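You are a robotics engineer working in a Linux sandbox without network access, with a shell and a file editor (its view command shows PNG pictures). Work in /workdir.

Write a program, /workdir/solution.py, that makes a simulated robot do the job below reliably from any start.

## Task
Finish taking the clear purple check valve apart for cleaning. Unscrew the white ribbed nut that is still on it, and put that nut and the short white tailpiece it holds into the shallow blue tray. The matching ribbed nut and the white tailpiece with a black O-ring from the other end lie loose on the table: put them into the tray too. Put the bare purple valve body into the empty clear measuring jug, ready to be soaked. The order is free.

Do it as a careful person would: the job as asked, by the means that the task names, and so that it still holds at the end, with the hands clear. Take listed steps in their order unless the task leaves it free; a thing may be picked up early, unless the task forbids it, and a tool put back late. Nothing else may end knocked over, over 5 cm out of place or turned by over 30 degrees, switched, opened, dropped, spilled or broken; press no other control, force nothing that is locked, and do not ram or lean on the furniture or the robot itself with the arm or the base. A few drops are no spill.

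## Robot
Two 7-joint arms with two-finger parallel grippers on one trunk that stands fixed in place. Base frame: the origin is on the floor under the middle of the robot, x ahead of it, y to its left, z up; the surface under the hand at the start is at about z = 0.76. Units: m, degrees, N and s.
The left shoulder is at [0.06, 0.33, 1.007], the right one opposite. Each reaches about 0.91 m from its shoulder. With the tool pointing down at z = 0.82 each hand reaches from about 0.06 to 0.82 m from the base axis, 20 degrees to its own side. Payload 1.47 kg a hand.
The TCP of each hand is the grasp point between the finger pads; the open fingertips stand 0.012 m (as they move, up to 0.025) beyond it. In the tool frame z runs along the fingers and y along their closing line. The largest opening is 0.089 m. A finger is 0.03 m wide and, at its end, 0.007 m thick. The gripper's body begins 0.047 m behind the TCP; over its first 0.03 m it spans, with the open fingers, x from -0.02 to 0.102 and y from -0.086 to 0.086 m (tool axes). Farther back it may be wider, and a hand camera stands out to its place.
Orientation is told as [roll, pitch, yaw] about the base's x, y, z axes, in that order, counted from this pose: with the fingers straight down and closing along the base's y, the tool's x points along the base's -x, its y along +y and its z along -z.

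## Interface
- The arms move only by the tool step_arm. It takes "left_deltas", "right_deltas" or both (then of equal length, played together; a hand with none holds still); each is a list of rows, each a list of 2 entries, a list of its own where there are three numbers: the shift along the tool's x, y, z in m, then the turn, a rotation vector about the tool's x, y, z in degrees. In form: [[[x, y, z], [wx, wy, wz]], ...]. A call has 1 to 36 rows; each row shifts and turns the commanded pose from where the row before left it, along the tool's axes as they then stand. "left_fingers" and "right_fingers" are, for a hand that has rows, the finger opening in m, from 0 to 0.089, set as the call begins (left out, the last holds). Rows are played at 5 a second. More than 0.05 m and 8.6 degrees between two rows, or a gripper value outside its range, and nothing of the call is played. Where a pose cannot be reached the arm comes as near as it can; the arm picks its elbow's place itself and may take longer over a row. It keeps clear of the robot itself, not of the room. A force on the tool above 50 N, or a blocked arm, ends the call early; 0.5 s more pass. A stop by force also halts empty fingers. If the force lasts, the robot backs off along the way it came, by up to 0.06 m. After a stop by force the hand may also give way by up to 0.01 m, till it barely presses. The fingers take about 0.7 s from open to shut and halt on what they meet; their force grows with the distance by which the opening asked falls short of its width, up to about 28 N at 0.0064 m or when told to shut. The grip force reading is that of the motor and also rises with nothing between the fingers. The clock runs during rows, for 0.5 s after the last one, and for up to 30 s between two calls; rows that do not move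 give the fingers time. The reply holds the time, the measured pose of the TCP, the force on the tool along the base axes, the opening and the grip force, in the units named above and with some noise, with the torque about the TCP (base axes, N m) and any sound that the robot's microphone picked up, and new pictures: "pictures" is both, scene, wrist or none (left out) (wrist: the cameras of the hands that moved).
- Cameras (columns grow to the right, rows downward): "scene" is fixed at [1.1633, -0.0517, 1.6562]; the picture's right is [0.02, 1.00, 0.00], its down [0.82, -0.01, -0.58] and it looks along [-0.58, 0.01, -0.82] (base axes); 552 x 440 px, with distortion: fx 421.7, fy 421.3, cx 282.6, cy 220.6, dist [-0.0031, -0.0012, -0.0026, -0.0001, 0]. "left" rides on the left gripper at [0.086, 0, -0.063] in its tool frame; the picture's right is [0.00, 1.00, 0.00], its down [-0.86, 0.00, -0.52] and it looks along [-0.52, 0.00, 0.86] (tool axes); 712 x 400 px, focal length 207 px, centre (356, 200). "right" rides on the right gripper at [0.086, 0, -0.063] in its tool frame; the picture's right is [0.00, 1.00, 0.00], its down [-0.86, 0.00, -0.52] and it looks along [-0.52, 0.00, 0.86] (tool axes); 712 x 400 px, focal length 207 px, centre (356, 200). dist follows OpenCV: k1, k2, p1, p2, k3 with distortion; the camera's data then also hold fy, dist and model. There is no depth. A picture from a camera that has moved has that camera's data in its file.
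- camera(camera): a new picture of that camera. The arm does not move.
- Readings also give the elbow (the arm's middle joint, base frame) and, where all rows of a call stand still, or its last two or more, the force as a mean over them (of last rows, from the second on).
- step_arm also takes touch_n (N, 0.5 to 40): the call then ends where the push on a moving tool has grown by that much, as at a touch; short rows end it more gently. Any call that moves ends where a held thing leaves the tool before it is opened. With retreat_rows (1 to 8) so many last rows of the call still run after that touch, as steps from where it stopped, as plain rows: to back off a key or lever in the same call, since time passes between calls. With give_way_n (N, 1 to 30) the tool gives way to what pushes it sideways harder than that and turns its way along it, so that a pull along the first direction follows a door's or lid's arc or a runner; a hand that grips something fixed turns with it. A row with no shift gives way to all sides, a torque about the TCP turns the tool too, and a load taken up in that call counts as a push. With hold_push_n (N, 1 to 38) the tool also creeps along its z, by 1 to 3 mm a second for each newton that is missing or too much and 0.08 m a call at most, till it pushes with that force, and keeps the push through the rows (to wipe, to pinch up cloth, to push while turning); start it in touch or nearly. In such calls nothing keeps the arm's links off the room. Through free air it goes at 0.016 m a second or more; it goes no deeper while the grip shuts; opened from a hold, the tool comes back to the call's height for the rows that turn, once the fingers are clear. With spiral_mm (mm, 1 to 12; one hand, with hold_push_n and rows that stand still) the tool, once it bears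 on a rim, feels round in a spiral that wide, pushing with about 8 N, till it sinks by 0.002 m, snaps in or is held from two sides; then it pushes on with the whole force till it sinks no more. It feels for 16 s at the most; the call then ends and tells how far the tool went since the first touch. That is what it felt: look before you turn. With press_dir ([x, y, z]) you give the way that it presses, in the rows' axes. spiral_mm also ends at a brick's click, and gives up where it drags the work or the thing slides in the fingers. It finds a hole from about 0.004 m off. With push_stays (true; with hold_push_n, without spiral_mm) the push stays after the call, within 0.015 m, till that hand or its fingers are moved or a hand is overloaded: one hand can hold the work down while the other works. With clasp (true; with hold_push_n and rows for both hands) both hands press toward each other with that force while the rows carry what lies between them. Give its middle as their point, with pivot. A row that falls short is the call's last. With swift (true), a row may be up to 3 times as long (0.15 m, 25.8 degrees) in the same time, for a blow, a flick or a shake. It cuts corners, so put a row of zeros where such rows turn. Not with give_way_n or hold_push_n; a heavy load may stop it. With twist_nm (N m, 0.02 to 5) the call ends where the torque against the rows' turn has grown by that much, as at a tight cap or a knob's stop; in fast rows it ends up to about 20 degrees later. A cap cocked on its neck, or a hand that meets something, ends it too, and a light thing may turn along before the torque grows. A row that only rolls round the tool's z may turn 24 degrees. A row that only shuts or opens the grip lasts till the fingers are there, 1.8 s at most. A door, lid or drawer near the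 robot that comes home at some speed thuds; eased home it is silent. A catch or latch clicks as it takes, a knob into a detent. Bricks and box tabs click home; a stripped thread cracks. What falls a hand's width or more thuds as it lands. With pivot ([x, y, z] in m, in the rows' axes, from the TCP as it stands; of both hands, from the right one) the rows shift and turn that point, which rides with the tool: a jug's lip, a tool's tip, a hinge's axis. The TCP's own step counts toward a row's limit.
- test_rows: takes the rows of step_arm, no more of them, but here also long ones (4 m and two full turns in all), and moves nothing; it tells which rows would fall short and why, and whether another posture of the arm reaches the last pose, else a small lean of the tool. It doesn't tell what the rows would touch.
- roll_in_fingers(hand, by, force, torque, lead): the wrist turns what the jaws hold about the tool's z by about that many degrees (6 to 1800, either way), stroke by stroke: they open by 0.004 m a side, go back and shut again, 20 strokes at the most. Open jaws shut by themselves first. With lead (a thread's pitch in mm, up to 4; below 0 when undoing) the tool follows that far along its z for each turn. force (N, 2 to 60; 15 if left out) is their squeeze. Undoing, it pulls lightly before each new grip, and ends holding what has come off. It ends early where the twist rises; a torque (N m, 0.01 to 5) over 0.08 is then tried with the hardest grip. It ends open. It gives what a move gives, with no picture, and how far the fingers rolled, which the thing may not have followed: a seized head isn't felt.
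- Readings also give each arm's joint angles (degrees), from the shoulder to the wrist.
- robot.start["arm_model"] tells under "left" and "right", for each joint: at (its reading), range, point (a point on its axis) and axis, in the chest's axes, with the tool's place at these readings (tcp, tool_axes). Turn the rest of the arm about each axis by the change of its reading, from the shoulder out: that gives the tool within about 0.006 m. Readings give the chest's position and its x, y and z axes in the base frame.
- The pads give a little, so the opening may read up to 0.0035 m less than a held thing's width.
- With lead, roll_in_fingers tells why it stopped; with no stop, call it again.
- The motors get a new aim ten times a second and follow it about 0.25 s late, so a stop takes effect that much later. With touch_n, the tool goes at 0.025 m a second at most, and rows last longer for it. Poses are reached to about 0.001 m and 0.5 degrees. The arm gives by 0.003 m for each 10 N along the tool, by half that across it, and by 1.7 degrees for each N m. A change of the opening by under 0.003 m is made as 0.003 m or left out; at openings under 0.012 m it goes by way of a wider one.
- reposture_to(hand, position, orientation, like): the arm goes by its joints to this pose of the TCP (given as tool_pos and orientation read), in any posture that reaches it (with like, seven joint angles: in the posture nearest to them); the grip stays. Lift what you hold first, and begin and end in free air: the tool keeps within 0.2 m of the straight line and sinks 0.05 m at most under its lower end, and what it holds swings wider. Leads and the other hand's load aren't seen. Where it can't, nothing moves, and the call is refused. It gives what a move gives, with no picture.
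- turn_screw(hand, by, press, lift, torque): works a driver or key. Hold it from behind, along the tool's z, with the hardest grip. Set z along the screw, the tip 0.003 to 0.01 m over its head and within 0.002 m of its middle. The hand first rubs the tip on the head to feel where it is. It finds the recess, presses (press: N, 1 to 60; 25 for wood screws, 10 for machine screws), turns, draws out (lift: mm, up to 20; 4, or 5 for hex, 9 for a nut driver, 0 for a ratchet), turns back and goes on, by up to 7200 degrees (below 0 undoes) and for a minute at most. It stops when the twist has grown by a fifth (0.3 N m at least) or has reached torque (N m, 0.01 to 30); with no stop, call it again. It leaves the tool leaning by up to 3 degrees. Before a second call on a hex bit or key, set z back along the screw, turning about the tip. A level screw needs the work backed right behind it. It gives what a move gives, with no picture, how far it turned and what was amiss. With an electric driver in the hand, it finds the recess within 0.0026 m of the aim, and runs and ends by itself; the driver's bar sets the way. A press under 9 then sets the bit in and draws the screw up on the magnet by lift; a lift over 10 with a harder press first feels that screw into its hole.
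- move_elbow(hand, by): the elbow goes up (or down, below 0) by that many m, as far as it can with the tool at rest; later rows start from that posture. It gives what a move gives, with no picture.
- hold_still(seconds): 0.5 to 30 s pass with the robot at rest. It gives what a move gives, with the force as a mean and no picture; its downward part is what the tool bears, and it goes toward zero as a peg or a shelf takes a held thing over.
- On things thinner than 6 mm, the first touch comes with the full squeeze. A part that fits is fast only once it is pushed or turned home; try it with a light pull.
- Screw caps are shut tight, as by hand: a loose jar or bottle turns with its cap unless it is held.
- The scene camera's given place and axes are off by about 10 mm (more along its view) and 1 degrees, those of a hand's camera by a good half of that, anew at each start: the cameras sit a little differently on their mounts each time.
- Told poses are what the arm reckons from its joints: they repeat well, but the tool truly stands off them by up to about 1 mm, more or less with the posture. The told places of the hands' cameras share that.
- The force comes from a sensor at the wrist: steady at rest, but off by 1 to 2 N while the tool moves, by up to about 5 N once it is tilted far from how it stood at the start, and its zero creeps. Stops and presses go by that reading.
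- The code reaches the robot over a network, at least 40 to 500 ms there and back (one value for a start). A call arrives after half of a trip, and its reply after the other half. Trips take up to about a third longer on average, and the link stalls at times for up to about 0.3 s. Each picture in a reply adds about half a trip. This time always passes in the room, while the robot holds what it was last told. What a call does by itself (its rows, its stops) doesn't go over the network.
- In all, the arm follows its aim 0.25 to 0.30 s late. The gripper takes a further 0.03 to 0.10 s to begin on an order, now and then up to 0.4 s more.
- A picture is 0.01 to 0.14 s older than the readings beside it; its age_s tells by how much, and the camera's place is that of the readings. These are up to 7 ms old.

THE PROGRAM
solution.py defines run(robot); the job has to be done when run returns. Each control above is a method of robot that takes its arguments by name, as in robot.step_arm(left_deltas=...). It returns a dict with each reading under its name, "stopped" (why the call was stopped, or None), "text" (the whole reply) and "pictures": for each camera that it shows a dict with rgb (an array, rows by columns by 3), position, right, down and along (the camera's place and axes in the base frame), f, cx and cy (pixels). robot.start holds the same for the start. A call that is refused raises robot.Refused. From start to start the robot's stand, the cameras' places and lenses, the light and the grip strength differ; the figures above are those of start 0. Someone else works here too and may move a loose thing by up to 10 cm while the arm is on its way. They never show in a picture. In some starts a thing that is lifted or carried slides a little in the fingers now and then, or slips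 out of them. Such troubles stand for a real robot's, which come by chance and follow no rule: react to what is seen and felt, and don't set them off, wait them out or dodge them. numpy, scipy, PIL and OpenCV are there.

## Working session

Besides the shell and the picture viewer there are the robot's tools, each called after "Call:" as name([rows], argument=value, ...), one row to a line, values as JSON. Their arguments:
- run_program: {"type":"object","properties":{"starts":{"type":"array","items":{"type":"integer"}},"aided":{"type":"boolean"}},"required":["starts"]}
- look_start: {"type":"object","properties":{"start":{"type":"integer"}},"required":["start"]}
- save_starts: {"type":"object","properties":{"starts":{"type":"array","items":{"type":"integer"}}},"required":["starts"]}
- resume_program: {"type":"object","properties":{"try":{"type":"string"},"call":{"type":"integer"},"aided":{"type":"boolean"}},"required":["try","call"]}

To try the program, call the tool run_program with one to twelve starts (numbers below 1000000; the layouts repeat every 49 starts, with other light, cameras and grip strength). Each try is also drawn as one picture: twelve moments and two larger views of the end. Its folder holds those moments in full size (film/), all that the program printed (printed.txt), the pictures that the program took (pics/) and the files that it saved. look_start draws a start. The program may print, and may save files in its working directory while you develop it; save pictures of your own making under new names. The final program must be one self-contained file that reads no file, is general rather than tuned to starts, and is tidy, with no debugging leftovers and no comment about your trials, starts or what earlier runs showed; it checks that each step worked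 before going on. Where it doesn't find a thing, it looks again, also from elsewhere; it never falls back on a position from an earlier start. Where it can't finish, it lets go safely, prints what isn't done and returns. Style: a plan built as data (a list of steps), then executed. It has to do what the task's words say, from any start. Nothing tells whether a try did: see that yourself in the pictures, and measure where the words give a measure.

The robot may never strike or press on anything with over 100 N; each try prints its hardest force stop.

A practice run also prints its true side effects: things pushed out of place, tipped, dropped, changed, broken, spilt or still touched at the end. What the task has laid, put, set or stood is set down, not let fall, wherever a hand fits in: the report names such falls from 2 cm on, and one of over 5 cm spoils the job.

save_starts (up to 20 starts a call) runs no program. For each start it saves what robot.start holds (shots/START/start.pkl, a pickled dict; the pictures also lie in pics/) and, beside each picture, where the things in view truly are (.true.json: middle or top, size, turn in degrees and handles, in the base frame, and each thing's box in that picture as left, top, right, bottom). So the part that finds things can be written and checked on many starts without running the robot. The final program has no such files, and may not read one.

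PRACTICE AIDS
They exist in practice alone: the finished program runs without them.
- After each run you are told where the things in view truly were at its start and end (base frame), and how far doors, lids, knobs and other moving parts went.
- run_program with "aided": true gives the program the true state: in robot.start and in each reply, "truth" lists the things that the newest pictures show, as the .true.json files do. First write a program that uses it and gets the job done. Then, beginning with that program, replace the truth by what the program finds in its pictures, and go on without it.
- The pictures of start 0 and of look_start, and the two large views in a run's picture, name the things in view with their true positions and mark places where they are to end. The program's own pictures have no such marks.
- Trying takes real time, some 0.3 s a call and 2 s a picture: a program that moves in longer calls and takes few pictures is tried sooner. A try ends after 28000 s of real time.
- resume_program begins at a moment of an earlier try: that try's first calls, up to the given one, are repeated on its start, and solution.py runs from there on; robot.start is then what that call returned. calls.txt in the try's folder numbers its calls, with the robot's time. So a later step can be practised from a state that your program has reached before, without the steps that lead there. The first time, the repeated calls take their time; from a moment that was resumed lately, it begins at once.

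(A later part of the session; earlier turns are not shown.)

```bash
cd /workdir/dev; ls; wc -l p*.py; cat build.sh; cat footer.py
```

```text
base.py
build.sh
ctx.sh
data.py
e1.py
e2.py
e3.py
e4.py
e5.py
ed.py
final.py
footer.py
h4.py
k1.py
k2.py
kin.py
lay.py
lib.py
mont.py
mounts.pkl
mounts_true.pkl
ortho.py
p1_basics.py
p2_shapes.py
p3_vision.py
p4_find.py
p5_arms.py
p6_job.py
t1.py
t10.py
t11.py
t12.py
t13.py
t14.py
t15.py
t16.py
t17.py
t18.py
t2.py
t3.py
t4.py
t5.py
t6.py
t7.py
t8.py
t9.py
v1.py
v2.py
v3.py
v4.py
v5.py
v6.py
v7.py
vis.py
x1.py
  102 p1_basics.py
  141 p2_shapes.py
  236 p3_vision.py
  123 p4_find.py
  266 p5_arms.py
  622 p6_job.py
 1490 total
#!/bin/bash
cd /workdir/dev
python3 - "$@" <<'P'
import re,sys
s=''.join(open(f'{n}.py').read() for n in ('p1_basics','p2_shapes','p3_vision','p4_find','p5_arms','p6_job'))
s=re.sub(r'\n{4,}','\n\n\n',s)
open('final.py','w').write(s)
for extra in sys.argv[1:]: s+=open(extra+'.py').read()
open('../solution.py','w').write(s)
P
python3 -c "import ast;ast.parse(open('/workdir/solution.py').read())" && wc -l final.py


# ================= DEV LOGGING
import pickle as _pk, time as _time, traceback as _tb
_log=open('log.txt','w'); _S=dict(n=0,T={},t=0,cpu=_time.process_time())
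def _p(*a): print(*a,file=_log,flush=True)
def _f(v,k=3): return '['+' '.join(f'{x:.{k}f}' for x in v)+']'
_NAMES={'valve':['clear check valve'],'nut':['inlet union nut','outlet union nut'],'tailpiece':['inlet tailpiece','outlet tailpiece'],'tray':['blue parts tray'],'jug':['measuring jug']}
def _d(t):
    if t is None: return 'None'
    s=f'{t.shape.name} {_f(t.p)} tilt {t.tilt:.0f} s={t.score:.2f}'
    c=[]
    for n in _NAMES.get(t.shape.name.split()[0],[]):
        if n in _S['T']:
            T=_S['T'][n]; p=np.array(T['centre'],float)
            if n=='measuring jug': p=at_height(p-0.015*level(T['yaw']),TABLE_Z)
            if n=='blue parts tray': p[2]=TABLE_Z
            c.append((t.p-p,T.get('tilt')))
    if c:
        e,tl=min(c,key=lambda x:np.linalg.norm(x[0])); s+=f' ERR {_f(e*1000,1)} ({tl})'
    return s
class _Rob:
    def __init__(s,r): s.r=r; s.start=r.start; s.Refused=r.Refused; s.take(r.start); s.calls=0
    def take(s,r):
        for t in r.get('truth') or []:
            if 'centre' not in t: continue
            o=_S['T'].get(t['name'])
            if o is not None and np.linalg.norm(np.array(o['centre'])-t['centre'])>0.004 and 'ring' not in t['name'] and 'flap' not in t['name']: _p('      moved',t['name'],o['centre'],'->',t['centre'],t.get('tilt'))
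            _S['T'][t['name']]=t
    def camera(s,camera):
        r=s.r.camera(camera=camera); _S['n']+=1; s.take(r); s.calls+=1
        _S['last']=r; _p(f'   #{s.calls} pic',_S['n'],camera); return r
    def step_arm(s,**k):
        r=s.r.step_arm(**k); s.calls+=1; h='left' if 'left_deltas' in k else 'right'; _S['t']=r['t']
        R=Rot.from_euler('xyz',r[h+'_orientation'],degrees=True).as_matrix()@np.diag([-1.,1,-1])
        extra=[l for l in r['text'].split('\n') if not l.startswith(('t:','left_','right_','chest')) and 'joints allow' not in l and 'was asked' not in l]
        _p(f"   #{s.calls} t{r['t']} {h[0]} n{len(k[h+'_deltas'])}",_f(r[h+'_tool_pos'],4),f"h{tool_heading(R):.0f} t{angle_between(R[:,2],-UP):.0f} F",_f(r[h+'_ft_force'],1),'T',_f(r[h+'_ft_torque'],2),'w',r[h+'_gripper_width'],_f(r[h+'_joint angles'],0),'STOP' if r['stopped'] else '',extra or '')
        return r
    def reposture_to(s,**k):
        r=s.r.reposture_to(**k); s.calls+=1; _p(f"   #{s.calls} reposture",k['hand'],_f(r[k['hand']+'_joint angles'],0),r['stopped']); return r
    def __getattr__(s,n): return getattr(s.r,n)
def _wrap(cls,name,show):
    f=cls.__dict__[name]; static=isinstance(f,staticmethod); f=f.__func__ if static else f
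    def g(*a,**k):
        r=f(*a,**k); s=show(r,*a,**k)
        if s: _p('  ',name,s)
        return r
    setattr(cls,name,staticmethod(g) if static else g)
def _all(b): return ''.join('\n        '+_d(t) for t in (b.tray,b.jug,b.valve,*b.rings))+f'\n        signs {[_f(s.p[:2],2) for s in b.signs]}'
_wrap(Bench,'see_all',lambda r,b,*a:_all(b))
_wrap(Bench,'see_tray',lambda r,b,*a:''.join('\n        '+_d(t) for t in (b.tray,*b.rings)))
_wrap(Job,'look_for_ring',lambda r,*a:_d(r))
_wrap(Job,'see_jug',lambda r,j,*a:_d(j.bench.jug))
_wrap(Job,'see_load',lambda r,arm,view:_d(arm.held)+f' sup {support(arm.held,view):.2f}')
_wrap(Job,'reach_for_nut',lambda r,j,arm,v:_d(v)+' | '+_d(v.seated(NUT)))
_wrap(Arm,'take',lambda r,arm,ways,what,*a:f'{what} cost {r.cost:.2f} room {arm.room(Posture(r.stops[-1],None),r.opening,*a)*1000:.1f}')
def _view(arm,_v=Arm.view):
    v=_v(arm); _pk.dump(dict(_S['last'],tint=arm.tint,mount=arm.mount,pose=tuple(arm.pose),width=arm.width),open(f"shot{_S['n']:02d}_{arm.hand}.pkl",'wb')); return v
Arm.view=_view
def refit(t,v,_r=refit):
    r=_r(t,v); _p('      refit',_d(r),'by',_f((r.p-t.p)*1000,1)); return r
def calibrate(v,t,_c=calibrate):
    m,r=_c(v,t); _p('      calibrate',_f(m*1000,1),_d(r)); return m,r
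def _act(step):
    def act(job):
        _p('STEP',step.goal,f"t={_S['t']} cpu={_time.process_time()-_S['cpu']:.0f}")
        try: step.act(job)
        except Exception as e:
            _p('TROUBLE',repr(e) if isinstance(e,Trouble) else _tb.format_exc()); raise
    return step._replace(act=act)
PLAN=[_act(s) for s in PLAN]
def run(robot,_run=run):
    _run(_Rob(robot)); _p('END',_S['t'],f"cpu={_time.process_time()-_S['cpu']:.0f}")
```

```bash
cd /workdir/dev; cat p1_basics.py p2_shapes.py p3_vision.py
```

```text
"""Take the check valve apart: both nuts and both tailpieces into the tray, the body into the jug.

Things are found by fitting their outlines to the hand cameras' pictures. The left hand stands the
valve on its bare end and holds it while the right hand unscrews the nut. PLAN lists the steps; the
first one that is not done is always the next, so whatever slips or is moved is taken up again.
"""
from collections import Counter, namedtuple
from contextlib import contextmanager, suppress
from functools import partial
from itertools import product

import cv2
import numpy as np
from scipy import ndimage
from scipy.spatial.distance import cdist
from scipy.spatial.transform import Rotation as Rot

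UP = np.array([0.0, 0.0, 1.0])
FLAT = np.array([1.0, 1.0, 0.0])
TABLE_Z = 0.76

Pose = namedtuple('Pose', 'p R')


class Trouble(Exception):
    """A step did not go as it should."""


# ---------------------------------------------------------------- geometry

def unit(v):
    return np.asarray(v, float) / max(np.linalg.norm(v), 1e-12)


def level(degrees):
    """The level unit vector with this heading."""
    return np.array([np.cos(np.radians(degrees)), np.sin(np.radians(degrees)), 0.0])


def heading_of(v):
    return float(np.degrees(np.arctan2(v[1], v[0])))


def wrapped(degrees):
    return (degrees + 180) % 360 - 180


def turn(rotvec):
    return cv2.Rodrigues(np.asarray(rotvec, float))[0]


def rotvec_of(R):
    return Rot.from_matrix(R).as_rotvec()


def spin(degrees):
    return turn(UP * np.radians(degrees))


def swing(a, b):
    """The smallest rotation vector that takes direction a to direction b."""
    normal = np.cross(a, b)
    if np.linalg.norm(normal) < 1e-9:
        return np.zeros(3) if a @ b > 0 else np.pi * unit(np.cross(a, [1.0, 0.1, 0.0]))
    return unit(normal) * np.arctan2(np.linalg.norm(normal), a @ b)


def angle_between(a, b):
    return float(np.degrees(np.arccos(np.clip(unit(a) @ unit(b), -1, 1))))


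def apart(a, b):
    """The level distance of two points."""
    return float(np.hypot(a[0] - b[0], a[1] - b[1]))


def at_height(p, z):
    return np.array([p[0], p[1], z])


def level_grid(centre, reach, cell):
    steps = np.arange(-reach, reach, cell)
    return centre + np.stack([*np.meshgrid(steps, steps), np.zeros((len(steps), len(steps)))], -1)


def tool_axes(heading, tilt=0.0):
    """Tool axes with the camera's side toward heading, the fingers tilted that way from straight down."""
    z = level(heading) * np.sin(np.radians(tilt)) - UP * np.cos(np.radians(tilt))
    x = level(heading) * np.cos(np.radians(tilt)) + UP * np.sin(np.radians(tilt))
    return np.column_stack([x, np.cross(z, x), z])


def tool_heading(R):
    return wrapped(heading_of(R[:, 1]) + 90)


def moved(pose, shift):
    return Pose(pose.p + shift, pose.R)


def ramp(x, low, high):
    return np.clip((x - low) / (high - low), 0.0, 1.0)


# ---------------------------------------------------------------- shapes

Section = namedtuple('Section', 'points material')
Bore = namedtuple('Bore', 'z radius facing')


class Shape:
    """Convex sections and the dark round openings in the end faces.

    radius and half_length tell how it rests; seats tells which rings it bears, and where along its axis.
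    """

    def __init__(self, name, sections, bores=(), radius=0.0, half_length=0.0, seats=()):
        self.name, self.sections, self.bores = name, sections, bores
        self.radius, self.half_length, self.seats = radius, half_length, dict(seats)
        self.points = np.vstack([section.points for section in sections])
        self.cylinders = np.array([(s.points[:, 2].min(), s.points[:, 2].max(), s.points[:, 0].max()) for s in sections])


def circle(z, radius, count=40):
    a = np.arange(count) * 2 * np.pi / count
    return np.column_stack([radius * np.cos(a), radius * np.sin(a), np.full(count, z)])


def rounded_box(z, half_x, half_y, corner):
    a = np.radians(np.concatenate([np.linspace(0, 90, 6) + 90 * k for k in range(4)]))
    sx, sy = np.repeat([1, -1, -1, 1], 6), np.repeat([1, 1, -1, -1], 6)
    return np.column_stack([sx * (half_x - corner) + corner * np.cos(a),
                            sy * (half_y - corner) + corner * np.sin(a), np.full(24, z)])


def turned(material, *profile):
    """A convex solid of revolution about z, from (z, radius) pairs in millimetres."""
    return Section(np.vstack([circle(z / 1000, r / 1000) for z, r in profile]), material)


def valve_with(name, seats):
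    """The valve's body bearing these rings."""
    rings = [Section(section.points + UP * z, section.material) for ring, z in seats.items() for section in ring.sections]
    pipe_end = Bore(seats[TAILPIECE] + TAILPIECE.half_length, TAILPIECE.bores[0].radius, 1)
    return Shape(name, BODY.sections + rings, [pipe_end], BODY.radius, BODY.half_length, seats)


THREAD_PITCH, THREAD_TURNS, THREAD_WIDTH, PIPE_RADIUS = 0.003, 4, 0.0515, 0.0208
TRAY_FLOOR, TRAY_RIM, TRAY_INSIDE = 0.004, 0.020, np.array([0.082, 0.057])
JUG_FLOOR, JUG_RIM, JUG_RADII = 0.003, 0.145, (0.046, 0.057)

NUT = Shape('nut', [turned('white', (-14.5, 30.3), (12, 30.3), (14.5, 28))],
            [Bore(0.0145, 0.0218, 1), Bore(-0.0145, 0.0245, -1)], 0.0316, 0.0145)
TAILPIECE = Shape('tailpiece', [turned('white', (-16, 24.4), (-10, 24.4)), turned('white', (-10, 20.8), (16, 20.8))],
                  [Bore(0.016, 0.0167, 1), Bore(-0.016, 0.0138, -1), Bore(-0.016, 0.0222, -1)], 0.0245, 0.016)
BODY = Shape('valve body', [turned('purple', (-35, 28.5), (-33, 30), (33, 30), (35, 28.5)),
                            turned('purple', (-45, 21), (45, 21)),
                            turned('purple', (45, 25.7), (61, 25.7), (63.5, 24.5)),
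                            turned('purple', (-45, 25.7), (-61, 25.7), (-63.5, 24.5))], [], 0.0305, 0.0635)
VALVE = valve_with('valve', {TAILPIECE: 0.080, NUT: 0.061})
LOOSENED_VALVE = valve_with('valve with its nut loose', {TAILPIECE: 0.080, NUT: 0.076})
CAPPED_BODY = valve_with('valve body with its tailpiece', {TAILPIECE: 0.080})
TRAY = Shape('tray', [Section(np.vstack([rounded_box(0.0, 0.0825, 0.0578, 0.009),
                                         rounded_box(TRAY_RIM, 0.085, 0.060, 0.012)]), 'blue')])
JUG = Shape('jug', [turned('clear', (0, 47), (145, 58))])
JUG_WITH_SPOUT = Shape('jug', [turned('clear', (0, 80), (145, 80))])
SIGN = Shape('sign', [turned('red', (0, 45), (95, 45))])


class Thing:
    """A shape at a place. Its z is the axis of round things; a nut's lip and a pipe's end point along it."""

    def __init__(self, shape, p, R, score=0.0):
        self.shape, self.p, self.R, self.score = shape, np.array(p, float), R, score

    @classmethod
    def along(cls, shape, p, axis=UP):
        return cls(shape, p, turn(swing(UP, unit(axis))))

    @property
    def axis(self):
        return self.R[:, 2]

    @property
    def top_end(self):
        """The axis, toward the end that is, or is to be, uppermost."""
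        return self.axis if self.shape.seats or self.axis[2] >= 0 else -self.axis

    @property
    def tilt(self):
        return angle_between(self.top_end, UP)

    @property
    def upright(self):
        return self.tilt < 45

    def place(self, points):
        return points @ self.R.T + self.p

    def points(self):
        return self.place(self.shape.points)

    def bottom(self):
        return self.points()[:, 2].min()

    def seated(self, shape):
        """The ring of this shape that the thing bears."""
        return Thing(shape, self.p + self.axis * self.shape.seats[shape], self.R)

    def move_to(self, other):
        self.p, self.R, self.score = other.p, other.R, other.score

    def come_to_rest(self, floor):
        """Take the pose in which the thing stands, or lies, on a floor at this height."""
        self.R = turn(swing(self.axis, UP * np.sign(self.axis[2]) if self.upright else unit(self.axis * FLAT))) @ self.R
        self.p = self.p + UP * (floor - self.bottom())

    def shifted(self, step):
        """The thing moved by step[:3] and turned about its own origin by step[3:], in base axes."""
        return Thing(self.shape, self.p + step[:3], turn(step[3:]) @ self.R, self.score)

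    def distance(self, points):
        """How far the points are from a vessel's wall, or from the cylinders round a solid's sections."""
        local = (points - self.p) @ self.R
        if self.shape is TRAY:
            across = np.abs((np.abs(local[..., :2]) - TRAY_INSIDE - 0.0015).max(-1, keepdims=True)) - 0.0015
            along = local[..., 2:] - TRAY_RIM
        elif self.shape is JUG:
            radius = np.interp(local[..., 2:], (0, JUG_RIM), JUG_RADII)
            across = np.abs(np.linalg.norm(local[..., :2], axis=-1, keepdims=True) - radius) - 0.001
            along = local[..., 2:] - JUG_RIM
        else:
            low, high, radius = self.shape.cylinders.T
            across = np.linalg.norm(local[..., :2], axis=-1, keepdims=True) - radius
            along = np.maximum(low - local[..., 2:], local[..., 2:] - high)
        outside = np.hypot(np.maximum(across, 0), np.maximum(along, 0))
        return (outside + np.minimum(np.maximum(across, along), 0)).min(-1)


def carried(thing, start, end):
    """The thing after it has gone along with something that moved from one pose to another."""
    rotation = end.R @ start.R.T
    return Thing(thing.shape, end.p + rotation @ (thing.p - start.p), rotation @ thing.R, thing.score)
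# ---------------------------------------------------------------- pictures

def chroma(rgb):
    """Log ratios red/green and blue/green, which shade does not change, and the green level."""
    smooth = cv2.GaussianBlur(rgb.astype(np.float32), (0, 0), 1.0)
    log = np.log(smooth + 8)
    return log[..., 0] - log[..., 1], log[..., 2] - log[..., 1], smooth[..., 1]


def table_tint(rgb):
    red, blue, green = chroma(rgb)
    bright = green > 0.75 * np.percentile(green, 85)
    return np.median(red[bright]), np.median(blue[bright])


class View:
    """A picture with its camera and, for each material, how much each pixel looks like it."""

    def __init__(self, picture, tint, mount):
        self.rgb = picture['rgb']
        self.focal, self.centre = picture['f'], np.array([picture['cx'], picture['cy']])
        self.told_p = np.array(picture['position'], float)
        self.told_R = Rot.from_matrix(np.column_stack([picture[k] for k in ('right', 'down', 'along')])).as_matrix()
        self.remount(mount)
        red, blue, green = chroma(self.rgb)
        table_level = np.percentile(green, 85)
        red, blue, light = red - tint[0], blue - tint[1], green / table_level
        lit = ramp(light, 0.15, 0.3)
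        soft_red, soft_blue = (cv2.GaussianBlur(c, (0, 0), 0.8) for c in (red, blue))
        self.maps = {
            'blue': ramp(blue - red, 0.25, 0.55) * ramp(-red, 0.08, 0.2),
            'purple': ramp(blue, 0.07, 0.2) * ramp(red, -0.16, -0.06) * ramp(light, 0.08, 0.16),
            'white': ramp(soft_blue, 0.008, 0.03) * ramp(-blue, -0.2, -0.11) * ramp(soft_red, -0.06, -0.02) * lit,
            'clear': ramp(-cv2.GaussianBlur(red, (0, 0), 1.5), 0.004, 0.018) * ramp(red, -0.15, -0.09) * lit,
            'table': ramp(-np.hypot(soft_red, soft_blue), -0.035, -0.02) * ramp(light, 0.45, 0.6),
            'red': ramp(red, 0.3, 0.5) * ramp(self.rgb[..., 0].astype(np.float32), 30, 60),
        }
        self.grey = cv2.GaussianBlur(self.rgb.astype(np.float32).mean(2), (0, 0), 0.6) / table_level
        self.light = light
        dark = ((light < 0.24) & (blue < 0.15)).astype(np.uint8)
        labels = cv2.connectedComponents(cv2.morphologyEx(dark, cv2.MORPH_OPEN, np.ones((7, 7))))[1]
        foot = int(0.86 * len(light))
        fingers = (np.isin(labels, labels[foot:]) & (labels > 0)).astype(np.uint8)
        self.open = 1 - cv2.dilate(fingers, np.ones((7, 7))).astype(np.float32)
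        self.open[foot:] = 0

    def remount(self, mount):
        """Set the camera's true place from the told one and the mount's error (shift, turn)."""
        self.p = self.told_p + self.told_R @ mount[:3]
        self.R = self.told_R @ turn(mount[3:])

    def project(self, points):
        local = (points - self.p) @ self.R
        return self.centre + self.focal * local[..., :2] / np.maximum(local[..., 2:], 0.005)

    def on_plane(self, pixels, z):
        """Where the pixels' rays meet the level plane z; far away for rays that miss it."""
        xy = (np.asarray(pixels, float) - self.centre) / self.focal
        rays = np.concatenate([xy, np.ones_like(xy[..., :1])], -1) @ self.R.T
        return self.p + rays * ((z - self.p[2]) / np.minimum(rays[..., 2:], -1e-3))

    def beside(self, things):
        """One where the picture shows neither the fingers nor these things, else zero."""
        mask = self.open.copy()
        for thing in things:
            if ((thing.points() - self.p) @ self.R[:, 2]).min() > 0.01:
                for section in thing.shape.sections:
                    hull = cv2.convexHull(np.round(self.project(thing.place(section.points))).astype(np.int32))
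                    cv2.fillConvexPoly(mask, hull, 0.0)
        return mask

    def at(self, image, points):
        """The image's values where the points show; zero outside the picture."""
        return sample(image, self.project(points)) * ((points - self.p) @ self.R[:, 2] > 0.01)

    def shows(self, point):
        return self.at(self.open, point[None])[0] > 0.9


def sample(image, pixels):
    """Bilinear samples; zero outside the picture. A pixel's middle lies at half-integer coordinates."""
    flat = (pixels.reshape(-1, 2) - 0.5).astype(np.float32)
    count = len(flat)
    block = np.resize(flat.clip(-9999, 9999), (count // 256 + 1, 256, 2))
    return cv2.remap(image, block, None, cv2.INTER_LINEAR).ravel()[:count].reshape(pixels.shape[:-1])


# ---------------------------------------------------------------- fitting shapes to pictures

Edge = namedtuple('Edge', 'points normals kind')
BLOOM = {'blue': 0.55, 'purple': 0.4}  # pixels by which the bright table eats into a dark outline


def edges_of(thing, view, count=90):
    """The thing's outline and bores in the view, as points in its own axes with outward picture normals."""
    hulls = []
    for section in thing.shape.sections:
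        pixels = view.project(thing.place(section.points))
        order = cv2.convexHull(pixels.astype(np.float32), returnPoints=False)[:, 0]
        corners = pixels[order]
        sides = np.roll(corners, -1, 0) - corners
        lengths = np.maximum(np.linalg.norm(sides, axis=1), 1e-6)
        hulls.append((section, order, corners, lengths, sides[:, ::-1] * [1, -1] / lengths[:, None]))
    spacing = max(1.5, max(h[3].sum() for h in hulls) / count)
    edges = []
    for section, order, corners, lengths, normals in hulls:
        ends = np.cumsum(lengths)
        stations = np.arange(spacing / 2, ends[-1], spacing)
        side = np.searchsorted(ends, stations)
        share = (1 - (ends[side] - stations) / lengths[side])[:, None]
        points = section.points[order[side]] * (1 - share) + section.points[np.roll(order, -1)[side]] * share
        pixels = view.project(thing.place(points)) + normals[side] * 0.7
        keep = np.ones(len(points), bool)
        for other, _, other_corners, _, other_normals in hulls:
            if other is not section:
                keep &= (pixels @ other_normals.T - (other_corners * other_normals).sum(1)).max(1) > 0
        edges.append(Edge(points[keep], normals[side][keep], section.material))
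    for bore in thing.shape.bores:
        face = thing.p + thing.axis * bore.z
        if bore.facing * thing.axis @ unit(view.p - face) > 0.3:
            points = circle(bore.z, bore.radius, count // 2)
            pixels = view.project(thing.place(points))
            normals = (np.roll(pixels, -1, 0) - np.roll(pixels, 1, 0))[:, ::-1] * [1, -1]
            normals /= np.maximum(np.linalg.norm(normals, axis=1, keepdims=True), 1e-6)
            normals *= np.sign(((pixels - pixels.mean(0)) * normals).sum(1))[:, None]
            edges.append(Edge(points, normals, 'bore'))
    return [e for e in edges if len(e.points)]


def edge_strength(view, kind, pixels, normals):
    """How much the picture looks like this kind of edge at the pixels, from 0 to 1."""
    def across(image, offset):
        return sample(image, pixels + normals * offset)

    slope = across(view.grey, 0.75) - across(view.grey, -0.75)
    if kind == 'bore':
        strength = np.tanh(np.maximum(slope, 0) / 0.2) * ramp(across(view.light, 1.5), 0.35, 0.6)
    else:
        material = view.maps[kind]
        inside = (across(material, -1.5) + across(material, -3.0)) / 2
        outside = (across(material, 1.5) + across(material, 3.0)) / 2
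        sharp = np.tanh(np.abs(slope) / (0.4 if kind in ('blue', 'purple') else 0.12))
        strength = np.maximum(inside - outside, 0) * (0.4 + 0.3 * sharp) + 0.3 * sharp * np.sqrt(inside)
    return strength


Match = namedtuple('Match', 'view points normals targets weights')


def match_edges(thing, view, reach):
    """For each point of the thing's edges, the best edge in the picture within reach pixels."""
    offsets = np.linspace(-reach, reach, 2 * min(int(2 * reach), 30) + 1)
    found = []
    for edge in edges_of(thing, view):
        pixels = view.project(thing.place(edge.points))
        probes = pixels[:, None] + edge.normals[:, None] * offsets[:, None]
        strength = edge_strength(view, edge.kind, probes, edge.normals[:, None])
        best = (strength * (1 - 0.4 * (offsets / reach) ** 2)).argmax(1).clip(1, len(offsets) - 2)
        a, b, c = (strength[np.arange(len(best)), best + k] for k in (-1, 0, 1))
        between = np.clip((a - c) / np.minimum(2 * (a - 2 * b + c), -1e-6), -0.5, 0.5)
        offset = offsets[best] + between * (offsets[1] - offsets[0]) + BLOOM.get(edge.kind, 0.0)
        targets = pixels + edge.normals * offset[:, None]
        in_sight = np.minimum(sample(view.open, targets + 3 * edge.normals), sample(view.open, targets - 3 * edge.normals))
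        found.append((edge.points, edge.normals, targets, ramp(b, 0.1, 0.6) * (in_sight > 0.9)))
    return Match(view, *(np.concatenate(x) for x in zip(*found)))


def misses(thing, match):
    return ((match.view.project(thing.place(match.points)) - match.targets) * match.normals).sum(1)


def robust_step(residuals, weights, scales, tolerance, pull=None):
    """One reweighted Gauss-Newton step; scales are the parameters' plausible sizes, pull their present offsets."""
    r = residuals(np.zeros(len(scales)))
    J = np.column_stack([(residuals(d) - r) * 1000 for d in np.diag(scales) / 1000])
    x = np.zeros(len(scales))
    pull = x if pull is None else pull / scales
    for _ in range(4):
        w = weights / (1 + ((r + J @ x) / tolerance) ** 2) ** 2
        x = -np.linalg.solve(J.T @ (J * w[:, None]) + np.eye(len(x)), J.T @ (w * r) + pull)
    return x * scales


SLIDE = np.eye(6)[[0, 1]] * 0.01
SLIDE_AND_TURN = np.vstack([SLIDE, np.eye(6)[5] * 0.2])
ANY_WAY = np.diag([0.01, 0.01, 0.01, 0.2, 0.2, 0.2])


def fit(thing, views, freedoms, reaches=(8, 5, 3, 2)):
    """Move the thing along the freedoms (rows of shift and turn) till its edges lie on the pictures'."""
    for reach in reaches:
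        matches = [match_edges(thing, view, reach) for view in views]
        step = robust_step(lambda x: np.concatenate([misses(thing.shifted(x @ freedoms), m) for m in matches]),
                           np.concatenate([m.weights for m in matches]), np.ones(len(freedoms)), reach * 0.6)
        thing = thing.shifted(step @ freedoms)
    thing.score = float(np.mean([support(thing, view) for view in views]))
    return thing


def support(thing, view):
    """The share of the thing's edges, where in sight, that the picture bears out."""
    total = seen = count = 0.0
    for edge in edges_of(thing, view):
        pixels = view.project(thing.place(edge.points))
        probes = pixels[:, None] + edge.normals[:, None] * np.array([-0.8, 0, 0.8])[:, None]
        strength = edge_strength(view, edge.kind, probes, edge.normals[:, None]).max(1)
        in_sight = sample(view.open, pixels) > 0.9
        total, seen, count = total + (ramp(strength, 0.1, 0.6) * in_sight).sum(), seen + in_sight.sum(), count + len(pixels)
    return total / max(seen, 0.5 * count, 1)


MOUNT_SPREAD = np.array([0.006, 0.006, 0.01, 0.012, 0.012, 0.012])


def calibrate(views, tray):
    """The error of a hand camera's mount, from several views of the tray, and the tray's place."""
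    mount = np.zeros(6)
    for reach in (20, 14, 9, 5, 3, 2, 2):
        for view in views:
            view.remount(mount)
        matches = [match_edges(tray, view, reach) for view in views]

        def residuals(x):
            for view in views:
                view.remount(mount + x[:6])
            return np.concatenate([misses(tray.shifted(x[6:] @ SLIDE_AND_TURN), m) for m in matches])

        step = robust_step(residuals, np.concatenate([m.weights for m in matches]) * 0.5,
                           np.r_[MOUNT_SPREAD, np.ones(3)], reach * 0.6, np.r_[mount, np.zeros(3)])
        mount, tray = mount + step[:6], tray.shifted(step[6:] @ SLIDE_AND_TURN)
    for view in views:
        view.remount(mount)
    tray.score = min(support(tray, view) for view in views)
    return mount, tray
```

```bash
cd /workdir/dev; cat p4_find.py
```

```text
# ---------------------------------------------------------------- finding things

def in_tray(tray, p):
    return tray is not None and bool((np.abs((p - tray.p) @ tray.R)[:2] < TRAY_INSIDE).all())


def reaches_for(view, p, *lengths):
    """Search ranges in pixels for these lengths at p."""
    return [max(length * view.focal / np.linalg.norm(p - view.p), 2.0) for length in lengths]


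def peaks(view, likeness, centre, reach, inner, outer, least):
    """Places within reach, level with centre, round which a band between two radii shows the likeness; best first."""
    cell = 0.003
    grid = level_grid(centre, reach + outer, cell)
    span = np.arange(-int(outer / cell), int(outer / cell) + 1) * cell
    radii = np.hypot(*np.meshgrid(span, span))
    band = ((radii >= inner) & (radii <= outer)).astype(np.float32)
    share = cv2.GaussianBlur(cv2.filter2D(view.at(likeness, grid), -1, band / band.sum()), (0, 0), 1.0)
    tops = (share == ndimage.maximum_filter(share, 7)) & (share > least)
    return [p for p in grid[tops][np.argsort(-share[tops])] if apart(p, centre) < reach]


def best_of(things):
    return max((thing for thing in things if thing is not None), key=lambda thing: thing.score, default=None)


def sure(thing, least):
    return thing if thing is not None and thing.score > least else None


def best_fit(guesses, view, freedoms, reaches):
    """The guess that fits best; only the more promising ones are fitted to the end."""
    rough = sorted((fit(guess, [view], freedoms, reaches[:2]) for guess in guesses), key=lambda thing: -thing.score)
    return best_of(fit(guess, [view], freedoms, reaches[1:]) for guess in rough[:3])


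def refit(thing, view):
    """The thing where the view shows it, if it has moved little and rests as it did."""
    freedoms = SLIDE if thing.tilt < 3 and thing.shape is not TRAY else SLIDE_AND_TURN
    return fit(thing, [view], freedoms, reaches_for(view, thing.p, 0.008, 0.005, 0.003, 0.002))


def with_lean(thing, view):
    """The thing as it is, or leaning on something if that fits clearly better."""
    reaches = reaches_for(view, thing.p, 0.005, 0.004, 0.003, 0.002, 0.002)
    raised = [thing.shifted(np.r_[unit(view.p - thing.p) * 0.008, level(heading) * 0.3]) for heading in range(0, 360, 90)]
    leaning = best_fit([thing] + raised, view, ANY_WAY, reaches)
    rests = abs(leaning.bottom() - TABLE_Z - 0.008) < 0.014
    better = leaning.score > thing.score + 0.06 and angle_between(leaning.axis, thing.axis) > 5
    return leaning if rests and better else thing


def find_tray(view):
    """The tray, its length and place guessed from the box round each blue patch."""
    count, labels = cv2.connectedComponents(cv2.dilate((view.maps['blue'] > 0.6).astype(np.uint8), np.ones((3, 3))))
    sizes = np.bincount(labels.ravel())
    guesses = []
    for label in 1 + np.argsort(-sizes[1:])[:4]:
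        points = view.on_plane(np.argwhere(labels == label)[:, ::-1] + 0.5, TABLE_Z + 0.012)
        if sizes[label] > 150 and np.linalg.norm(points - view.p, axis=1).max() < 1.1:
            centre, _, angle = cv2.minAreaRect((points[:, :2] * 1000).astype(np.float32))
            guesses += [Thing(TRAY, at_height(np.array(centre) / 1000, TABLE_Z), spin(angle + more)) for more in (0, 90)]
    tray = best_of(fit(guess, [view], SLIDE_AND_TURN, (14, 8, 5, 3, 2)) for guess in guesses)
    if tray:  # an uncalibrated camera shows it a little too large or too small
        tray.score = fit(tray, [view], ANY_WAY[[0, 1, 2, 5]]).score
    return tray


def ring_at(view, p, floor):
    """The nut or tailpiece that best explains the picture at p, upright or on its side."""
    reaches = reaches_for(view, p, 0.01, 0.005, 0.003, 0.002)
    ring = best_fit([Thing.along(shape, at_height(p, floor + shape.half_length), UP * sign)
                     for shape in (NUT, TAILPIECE) for sign in (1, -1)], view, SLIDE, reaches)
    if ring.score > 0.8:
        return ring
    lying = best_fit([Thing.along(shape, at_height(p, floor + height), level(heading) - UP * dip)
                      for shape, height, dip in ((NUT, 0.0315, 0.0), (TAILPIECE, 0.023, 0.13))
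                      for heading in range(0, 360, 45)], view, SLIDE_AND_TURN, reaches)
    lying.score *= ramp(view.at(view.maps['white'], lying.place(lying.shape.points * 0.6)).mean(), 0.2, 0.7)
    return lying if lying.score > ring.score + 0.05 else ring


def find_rings(view, centre, reach, tray, known):
    """The nuts and tailpieces within reach of centre, other than the known things; best first."""
    white = view.maps['white'] * view.beside(known)
    found = [ring_at(view, p, TABLE_Z + TRAY_FLOOR * in_tray(tray, p))
             for p in peaks(view, white, at_height(centre, TABLE_Z + 0.028), reach, 0.012, 0.03, 0.12)[:16]]
    rings = []
    for ring in sorted(found, key=lambda thing: -thing.score):
        if ring.score > 0.58 and all(other.distance(ring.p) > 0.008 for other in known + rings):
            rings.append(ring)
    return rings


def find_valve(view, shapes, centre, reach):
    found = []
    for p in peaks(view, view.maps['purple'] * view.open, at_height(centre, TABLE_Z + 0.035), reach, 0, 0.05, 0.04)[:2]:
        reaches = reaches_for(view, p, 0.025, 0.012, 0.006, 0.003, 0.002)
        for shape in shapes:
            standing = [Thing.along(shape, at_height(view.on_plane(view.project(p), TABLE_Z + z), TABLE_Z + shape.half_length))
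                        for z in (0.05, 0.08, 0.11)]
            found.append(best_fit(standing, view, SLIDE, reaches))
            if shape in (VALVE, BODY):
                lying = [Thing.along(shape, at_height(p, TABLE_Z + 0.031), level(heading)) for heading in range(0, 360, 30)]
                found.append(best_fit(lying, view, SLIDE_AND_TURN, reaches))
    return sure(best_of(found), 0.45)


def find_jug(view, centre, reach):
    """The jug; its tint is strongest where its far side shows, so guesses also lie nearer to the camera."""
    places = peaks(view, view.maps['clear'] * view.open, at_height(centre, TABLE_Z + 0.03), reach, 0, 0.045, 0.25)[:10]
    guesses = [Thing.along(JUG, at_height(p, TABLE_Z) + unit((view.p - p) * FLAT) * nearer)
               for p in places for nearer in (0.0, 0.03, 0.06, 0.09)]
    return sure(best_fit(guesses, view, SLIDE, reaches_for(view, places[0], 0.025, 0.012, 0.008, 0.005)), 0.3) if places else None


def find_signs(view, centre, reach):
    """Red things that stand about, to be kept clear of."""
    places = peaks(view, view.maps['red'], at_height(centre, TABLE_Z + 0.045), reach, 0, 0.045, 0.2)
    return [Thing.along(SIGN, at_height(p, TABLE_Z)) for p in places]
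```

```bash
cd /workdir/dev; cat p5_arms.py
```

```text
# ---------------------------------------------------------------- arms

FULL_OPENING = 0.089
STRAIGHT_DOWN = np.diag([-1.0, 1.0, -1.0])  # the tool's axes where roll, pitch and yaw read zero
CAMERA_PLACE, CAMERA_AXIS = np.array([0.086, 0.0, -0.063]), unit([-0.52, 0.0, 0.86])
PASSING_GAP, WORKING_GAP, TOUCH = 0.012, 0.0005, 5.0

Way = namedtuple('Way', 'cost stops opening')  # the hand travels to the first stop; the others follow in straight lines
Posture = namedtuple('Posture', 'pose joints')


class Kinematics:
    """Forward and inverse kinematics of one arm, from the model that the robot tells; angles in radians."""

    def __init__(self, start, hand):
        model, axes, origin = start['arm_model'][hand], np.array(start['chest axes']).T, start['chest position']
        self.at = np.radians(model['at'])
        self.low, self.high = (np.radians(model['range']) + np.radians([3, -3])).T
        self.points = np.array(model['point']) @ axes.T + origin
        self.axes = np.array([unit(axes @ axis) for axis in model['axis']])
        self.tool = Pose(axes @ model['tcp'] + origin, Rot.from_matrix(axes @ np.array(model['tool_axes']).T).as_matrix())

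    def chain(self, joints):
        """The tool's pose, and a point on each joint's axis with that axis."""
        turns = Rot.from_rotvec(self.axes * (joints - self.at)[:, None]).as_matrix()
        R, shift = np.eye(3), np.zeros(3)
        points, axes = np.zeros((7, 3)), np.zeros((7, 3))
        for i in range(7):
            points[i], axes[i] = R @ self.points[i] + shift, R @ self.axes[i]
            R = R @ turns[i]
            shift = points[i] - R @ self.points[i]
        return Pose(R @ self.tool.p + shift, R @ self.tool.R), points, axes

    def solve(self, pose, joints):
        """Joint angles near the given ones that reach the pose, or None."""
        for _ in range(25):
            tool, points, axes = self.chain(joints)
            error = np.r_[pose.p - tool.p, 0.2 * rotvec_of(pose.R @ tool.R.T)]
            if np.linalg.norm(error) < 0.0005:
                return joints
            J = np.vstack([np.cross(axes, tool.p - points).T, 0.2 * axes.T])
            for _ in range(2):
                step = J.T @ np.linalg.solve(J @ J.T + 1e-4 * np.eye(6), error)
                J[:, ((joints <= self.low) & (step < 0)) | ((joints >= self.high) & (step > 0))] = 0
            joints = np.clip(joints + step * min(1, 0.4 / max(np.abs(step).max(), 1e-9)), self.low, self.high)
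        return None

    def roll_of(self, joints):
        """How many degrees the last joint stands rolled about the tool's z."""
        return np.degrees(joints[6]) * np.sign(self.axes[6] @ self.tool.R[:, 2])

    def balls(self, joints):
        """Balls (x, y, z, radius) that fill the forearm and the wrist."""
        _, points, axes = self.chain(joints)
        to_elbow = axes[4] * np.sign(axes[4] @ (points[3] - points[4]))
        centres = [points[4] + to_elbow * back for back in (0.07, 0.14, 0.21, 0.28)]
        centres += [points[5] + axes[5] * aside for aside in (-0.03, 0.03)]
        return np.column_stack([centres, np.full(6, 0.048)])


def fingertip(opening):
    """How far the fingers reach beyond the TCP."""
    return float(np.interp(opening, [0, 0.04, 0.061, 0.075, 0.089], [0.025, 0.0235, 0.020, 0.0168, 0.012]))


def hand_balls(pose, opening):
    """Balls (x, y, z, radius) that fill the fingers, the gripper's body and the camera."""
    finger = ((0.0035, 0.0035, 0.0035), (0.011, 0.0035, 0.0035), (0.019, 0.0035, 0.0035), (0.028, 0.005, 0.005),
              (0.038, 0.008, 0.008), (0.05, 0.013, 0.012), (0.064, 0.019, 0.015))  # behind the tip, outside the pad, radius
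    balls = [(across * (0.015 - radius), side * (opening / 2 + outside), fingertip(opening) - behind, radius)
             for behind, outside, radius in finger for side in (1, -1) for across in (1, 0, -1)]
    balls += [(0, 0, z, 0.04) for z in (-0.087, -0.125, -0.165, -0.205, -0.25)]
    balls += [(x, side * y, z, 0.025) for x, y, z in ((0.08, 0.02, -0.072), (0, 0.05, -0.08), (-0.03, 0.015, -0.095)) for side in (1, -1)]
    balls = np.array(balls)
    return np.column_stack([balls[:, :3] @ pose.R.T + pose.p, balls[:, 3]])


def twist_between(start, goal):
    """The roll about the tool's z, in degrees, that is left once that axis has swung to the goal's."""
    rest = (turn(swing(start.R[:, 2], goal.R[:, 2])) @ start.R).T @ goal.R
    return heading_of(rest[:, 0])


def poses_between(start, goal, twist, step=0.04):
    swung = swing(start.R[:, 2], goal.R[:, 2])
    count = int(max(np.linalg.norm(goal.p - start.p) / step, np.hypot(np.degrees(np.linalg.norm(swung)), twist) / 8)) + 1
    return [Pose(start.p + (goal.p - start.p) * share, turn(swung * share) @ start.R @ spin(twist * share))
            for share in np.arange(1, count + 1) / count]


def same_pose(a, b, shift, degrees):
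    return np.linalg.norm(a.p - b.p) < shift and np.linalg.norm(rotvec_of(a.R.T @ b.R)) < np.radians(degrees)


class Arm:
    """One arm: its readings, its camera, what it holds, and moves that keep clear of what is on the bench."""

    def __init__(self, robot, hand, bench):
        self.robot, self.hand, self.bench = robot, hand, bench
        self.side = 1 if hand == 'left' else -1
        self.kinematics = Kinematics(robot.start, hand)
        self.shoulder = self.kinematics.points[0]
        self.parking = Pose(np.array([0.3, 0.4 * self.side, 1.1]), tool_axes(-60 * self.side))
        self.tint, self.mount = table_tint(robot.start['pictures'][hand]['rgb']), np.zeros(6)
        self.calibrated, self.other, self.held, self.held_width = False, None, None, 0.0
        self.read(robot.start)

    def read(self, reply):
        R = Rot.from_euler('xyz', reply[f'{self.hand}_orientation'], degrees=True).as_matrix() @ STRAIGHT_DOWN
        pose = Pose(np.array(reply[f'{self.hand}_tool_pos']), R)
        if self.held:
            self.held.move_to(carried(self.held, self.pose, pose))
        self.pose, self.width = pose, reply[f'{self.hand}_gripper_width']
        self.joints = np.radians(reply[f'{self.hand}_joint angles'])

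    def view(self):
        return View(self.robot.camera(camera=self.hand)['pictures'][self.hand], self.tint, self.mount)

    def azimuth(self, p):
        return heading_of(p - self.shoulder)

    # plain moves

    def play(self, rows, opening=None, touch=None):
        """Play the rows and tell whether a touch ended them; any other stop, and a lost load, is trouble."""
        opening = opening and min(opening, FULL_OPENING)
        options = {name: value for name, value in ((f'{self.hand}_fingers', opening), ('touch_n', touch)) if value is not None}
        for first in range(0, len(rows), 36):
            reply = self.robot.step_arm(**{f'{self.hand}_deltas': rows[first:first + 36]}, **options)
            stopped = reply['stopped'] or ''
            self.read(reply)
            self.other.read(reply)
            for arm in (self, self.other):
                if arm.held and (abs(arm.width - arm.held_width) > 0.009 or arm is self and 'left the tool' in stopped):
                    lost, arm.held = arm.held, None
                    self.bench.forget(lost)
                    raise Trouble(f'the {lost.shape.name} slipped out of the fingers')
            if touch and 'was asked' in stopped:
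                return True
            if stopped:
                raise Trouble(f'the {self.hand} arm was stopped: {stopped}')
        return False

    def follow(self, poses, opening=None, touch=None):
        rows = [[(a.R.T @ (b.p - a.p)).tolist(), np.degrees(rotvec_of(a.R.T @ b.R)).tolist()]
                for a, b in zip([self.pose] + poses, poses)]
        touched = self.play(rows, opening, touch)
        if not touched and not same_pose(self.pose, poses[-1], 0.008, 5):
            raise Trouble(f'the {self.hand} arm fell short of its aim')
        return touched

    def move(self, goal, step=0.02, touch=None):
        """Go straight to the goal; tell whether a touch ended the move."""
        return self.follow(poses_between(self.pose, goal, twist_between(self.pose, goal), step), touch=touch)

    def roll(self, degrees, shift, per_row):
        """Roll about the tool's z while shifting by so much in the base frame."""
        count = int(np.ceil(abs(degrees) / per_row))
        self.follow([Pose(self.pose.p + shift * share, self.pose.R @ spin(degrees * share))
                     for share in np.arange(1, count + 1) / count])

    def set_fingers(self, opening):
        self.play([[[0, 0, 0], [0, 0, 0]]], opening)

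    def close_on(self, width):
        self.set_fingers(0.0)
        if abs(self.width - width) > 0.008:
            raise Trouble(f'the {self.hand} fingers closed to {self.width:.3f} m instead of {width:.3f} m')

    def hold(self, thing):
        self.held, self.held_width = thing, self.width

    def let_go(self, wider):
        """Open the fingers by so much and back away: up, or the way they came if they point level."""
        self.held = None
        if self.width > 0.01:
            self.set_fingers(self.width + wider)
        fingers = self.pose.R[:, 2]
        self.move(moved(self.pose, (UP if fingers[2] < -0.25 else -fingers) * 0.055))

    # planned moves

    def balls(self):
        return np.vstack([hand_balls(self.pose, self.width), self.kinematics.balls(self.joints)])

    def room(self, posture, opening, ignoring=()):
        """The least distance of the arm and its load from the table, the other arm and the things not ignored."""
        balls = [hand_balls(posture.pose, opening)]
        if posture.joints is not None:
            balls.append(self.kinematics.balls(posture.joints))
        if self.held:
            points = carried(self.held, self.pose, posture.pose).points()[::2]
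            balls.append(np.column_stack([points, np.zeros(len(points))]))
        centres, radii = np.vstack(balls)[:, :3], np.vstack(balls)[:, 3]
        others = self.other.balls()
        gaps = [centres[:, 2] - TABLE_Z, (cdist(centres, others[:, :3]) - others[:, 3]).min(1)]
        gaps += [thing.distance(centres) for thing in self.bench.obstacles()
                 if thing is not self.held and thing not in ignoring and thing.shape not in ignoring]
        return float((np.min(gaps, axis=0) - radii).min())

    def trace(self, start, goal):
        """The postures along a straight move, rolling the way round that suits the wrist; None if out of reach."""
        twist = twist_between(start.pose, goal)
        wrist = self.kinematics.roll_of(start.joints) + wrapped(self.azimuth(goal.p) - self.azimuth(start.pose.p))
        for twist in sorted((twist, twist - 360, twist + 360), key=lambda degrees: abs(wrist + degrees)):
            postures = [start]
            if abs(wrist + twist) < 240:
                for pose in poses_between(start.pose, goal, twist):
                    postures.append(Posture(pose, self.kinematics.solve(pose, postures[-1].joints)))
                    if postures[-1].joints is None:
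                        break
                else:
                    return postures[1:]
        return None

    def reaches(self, goal):
        return self.trace(Posture(self.pose, self.joints), goal) is not None

    def clear_legs(self, start, goals, opening, gap, ignoring=()):
        """Straight moves through the goals, if all are within reach and keep the gap; else None."""
        legs = []
        for goal in goals:
            if goal is goals[-1] or not same_pose(start.pose, goal, 0.003, 2):
                leg = self.trace(start, goal)
                if leg is None or any(self.room(posture, opening, ignoring) < gap for posture in leg):
                    return None
                legs.append(leg)
                start = leg[-1]
        return legs

    def routes(self, goal):
        """Lists of waypoints that end at the goal, the lower routes first."""
        start = self.pose
        yield [goal]
        yield [moved(start, (goal.p - start.p) * FLAT * 0.45), goal]
        for rise in (0.0, 0.03, 0.07, 0.13, 0.2):
            z = max(start.p[2], goal.p[2]) + rise
            yield [Pose(at_height(start.p, z), start.R), Pose(at_height(goal.p, z), goal.R), goal]

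    def take(self, ways, what, ignoring=()):
        """Travel to the first stop of the best way that is clear and within reach, and return that way."""
        start = Posture(self.pose, self.joints)
        gap = min(PASSING_GAP, self.room(start, self.width) - 0.003)
        rated = [(way, self.room(Posture(way.stops[-1], None), way.opening, ignoring)) for way in ways]
        rated = [(way.cost + 200 * max(0.0, 0.006 - room), way) for way, room in rated if room > WORKING_GAP]
        for _, way in sorted(rated, key=lambda pair: pair[0])[:150]:
            first = way.stops[0]
            if self.room(Posture(first, None), way.opening) < PASSING_GAP or not self.reaches(first):
                continue
            legs = next(filter(None, (self.clear_legs(start, route, way.opening, gap) for route in self.routes(first))), None)
            if legs and self.clear_legs(legs[-1][-1], way.stops[1:], way.opening, WORKING_GAP, ignoring) is not None:
                for leg in legs:
                    self.follow([posture.pose for posture in leg], None if self.held else way.opening)
                return way
        raise Trouble(f'the {self.hand} arm has no clear way to {what}')

    def park(self):
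        """Go out of the way, and unwind a shoulder that has come far round."""
        if not same_pose(self.pose, self.parking, 0.02, 10):
            self.take([Way(0, [self.parking], FULL_OPENING)], 'its parking place')
        if np.abs(self.joints - self.kinematics.at)[:3].max() > np.radians(100):
            angles = Rot.from_matrix(self.parking.R @ STRAIGHT_DOWN).as_euler('xyz', degrees=True)
            self.read(self.robot.reposture_to(hand=self.hand, position=self.parking.p.tolist(), orientation=angles.tolist(),
                                              like=np.degrees(self.kinematics.at).tolist()))
```

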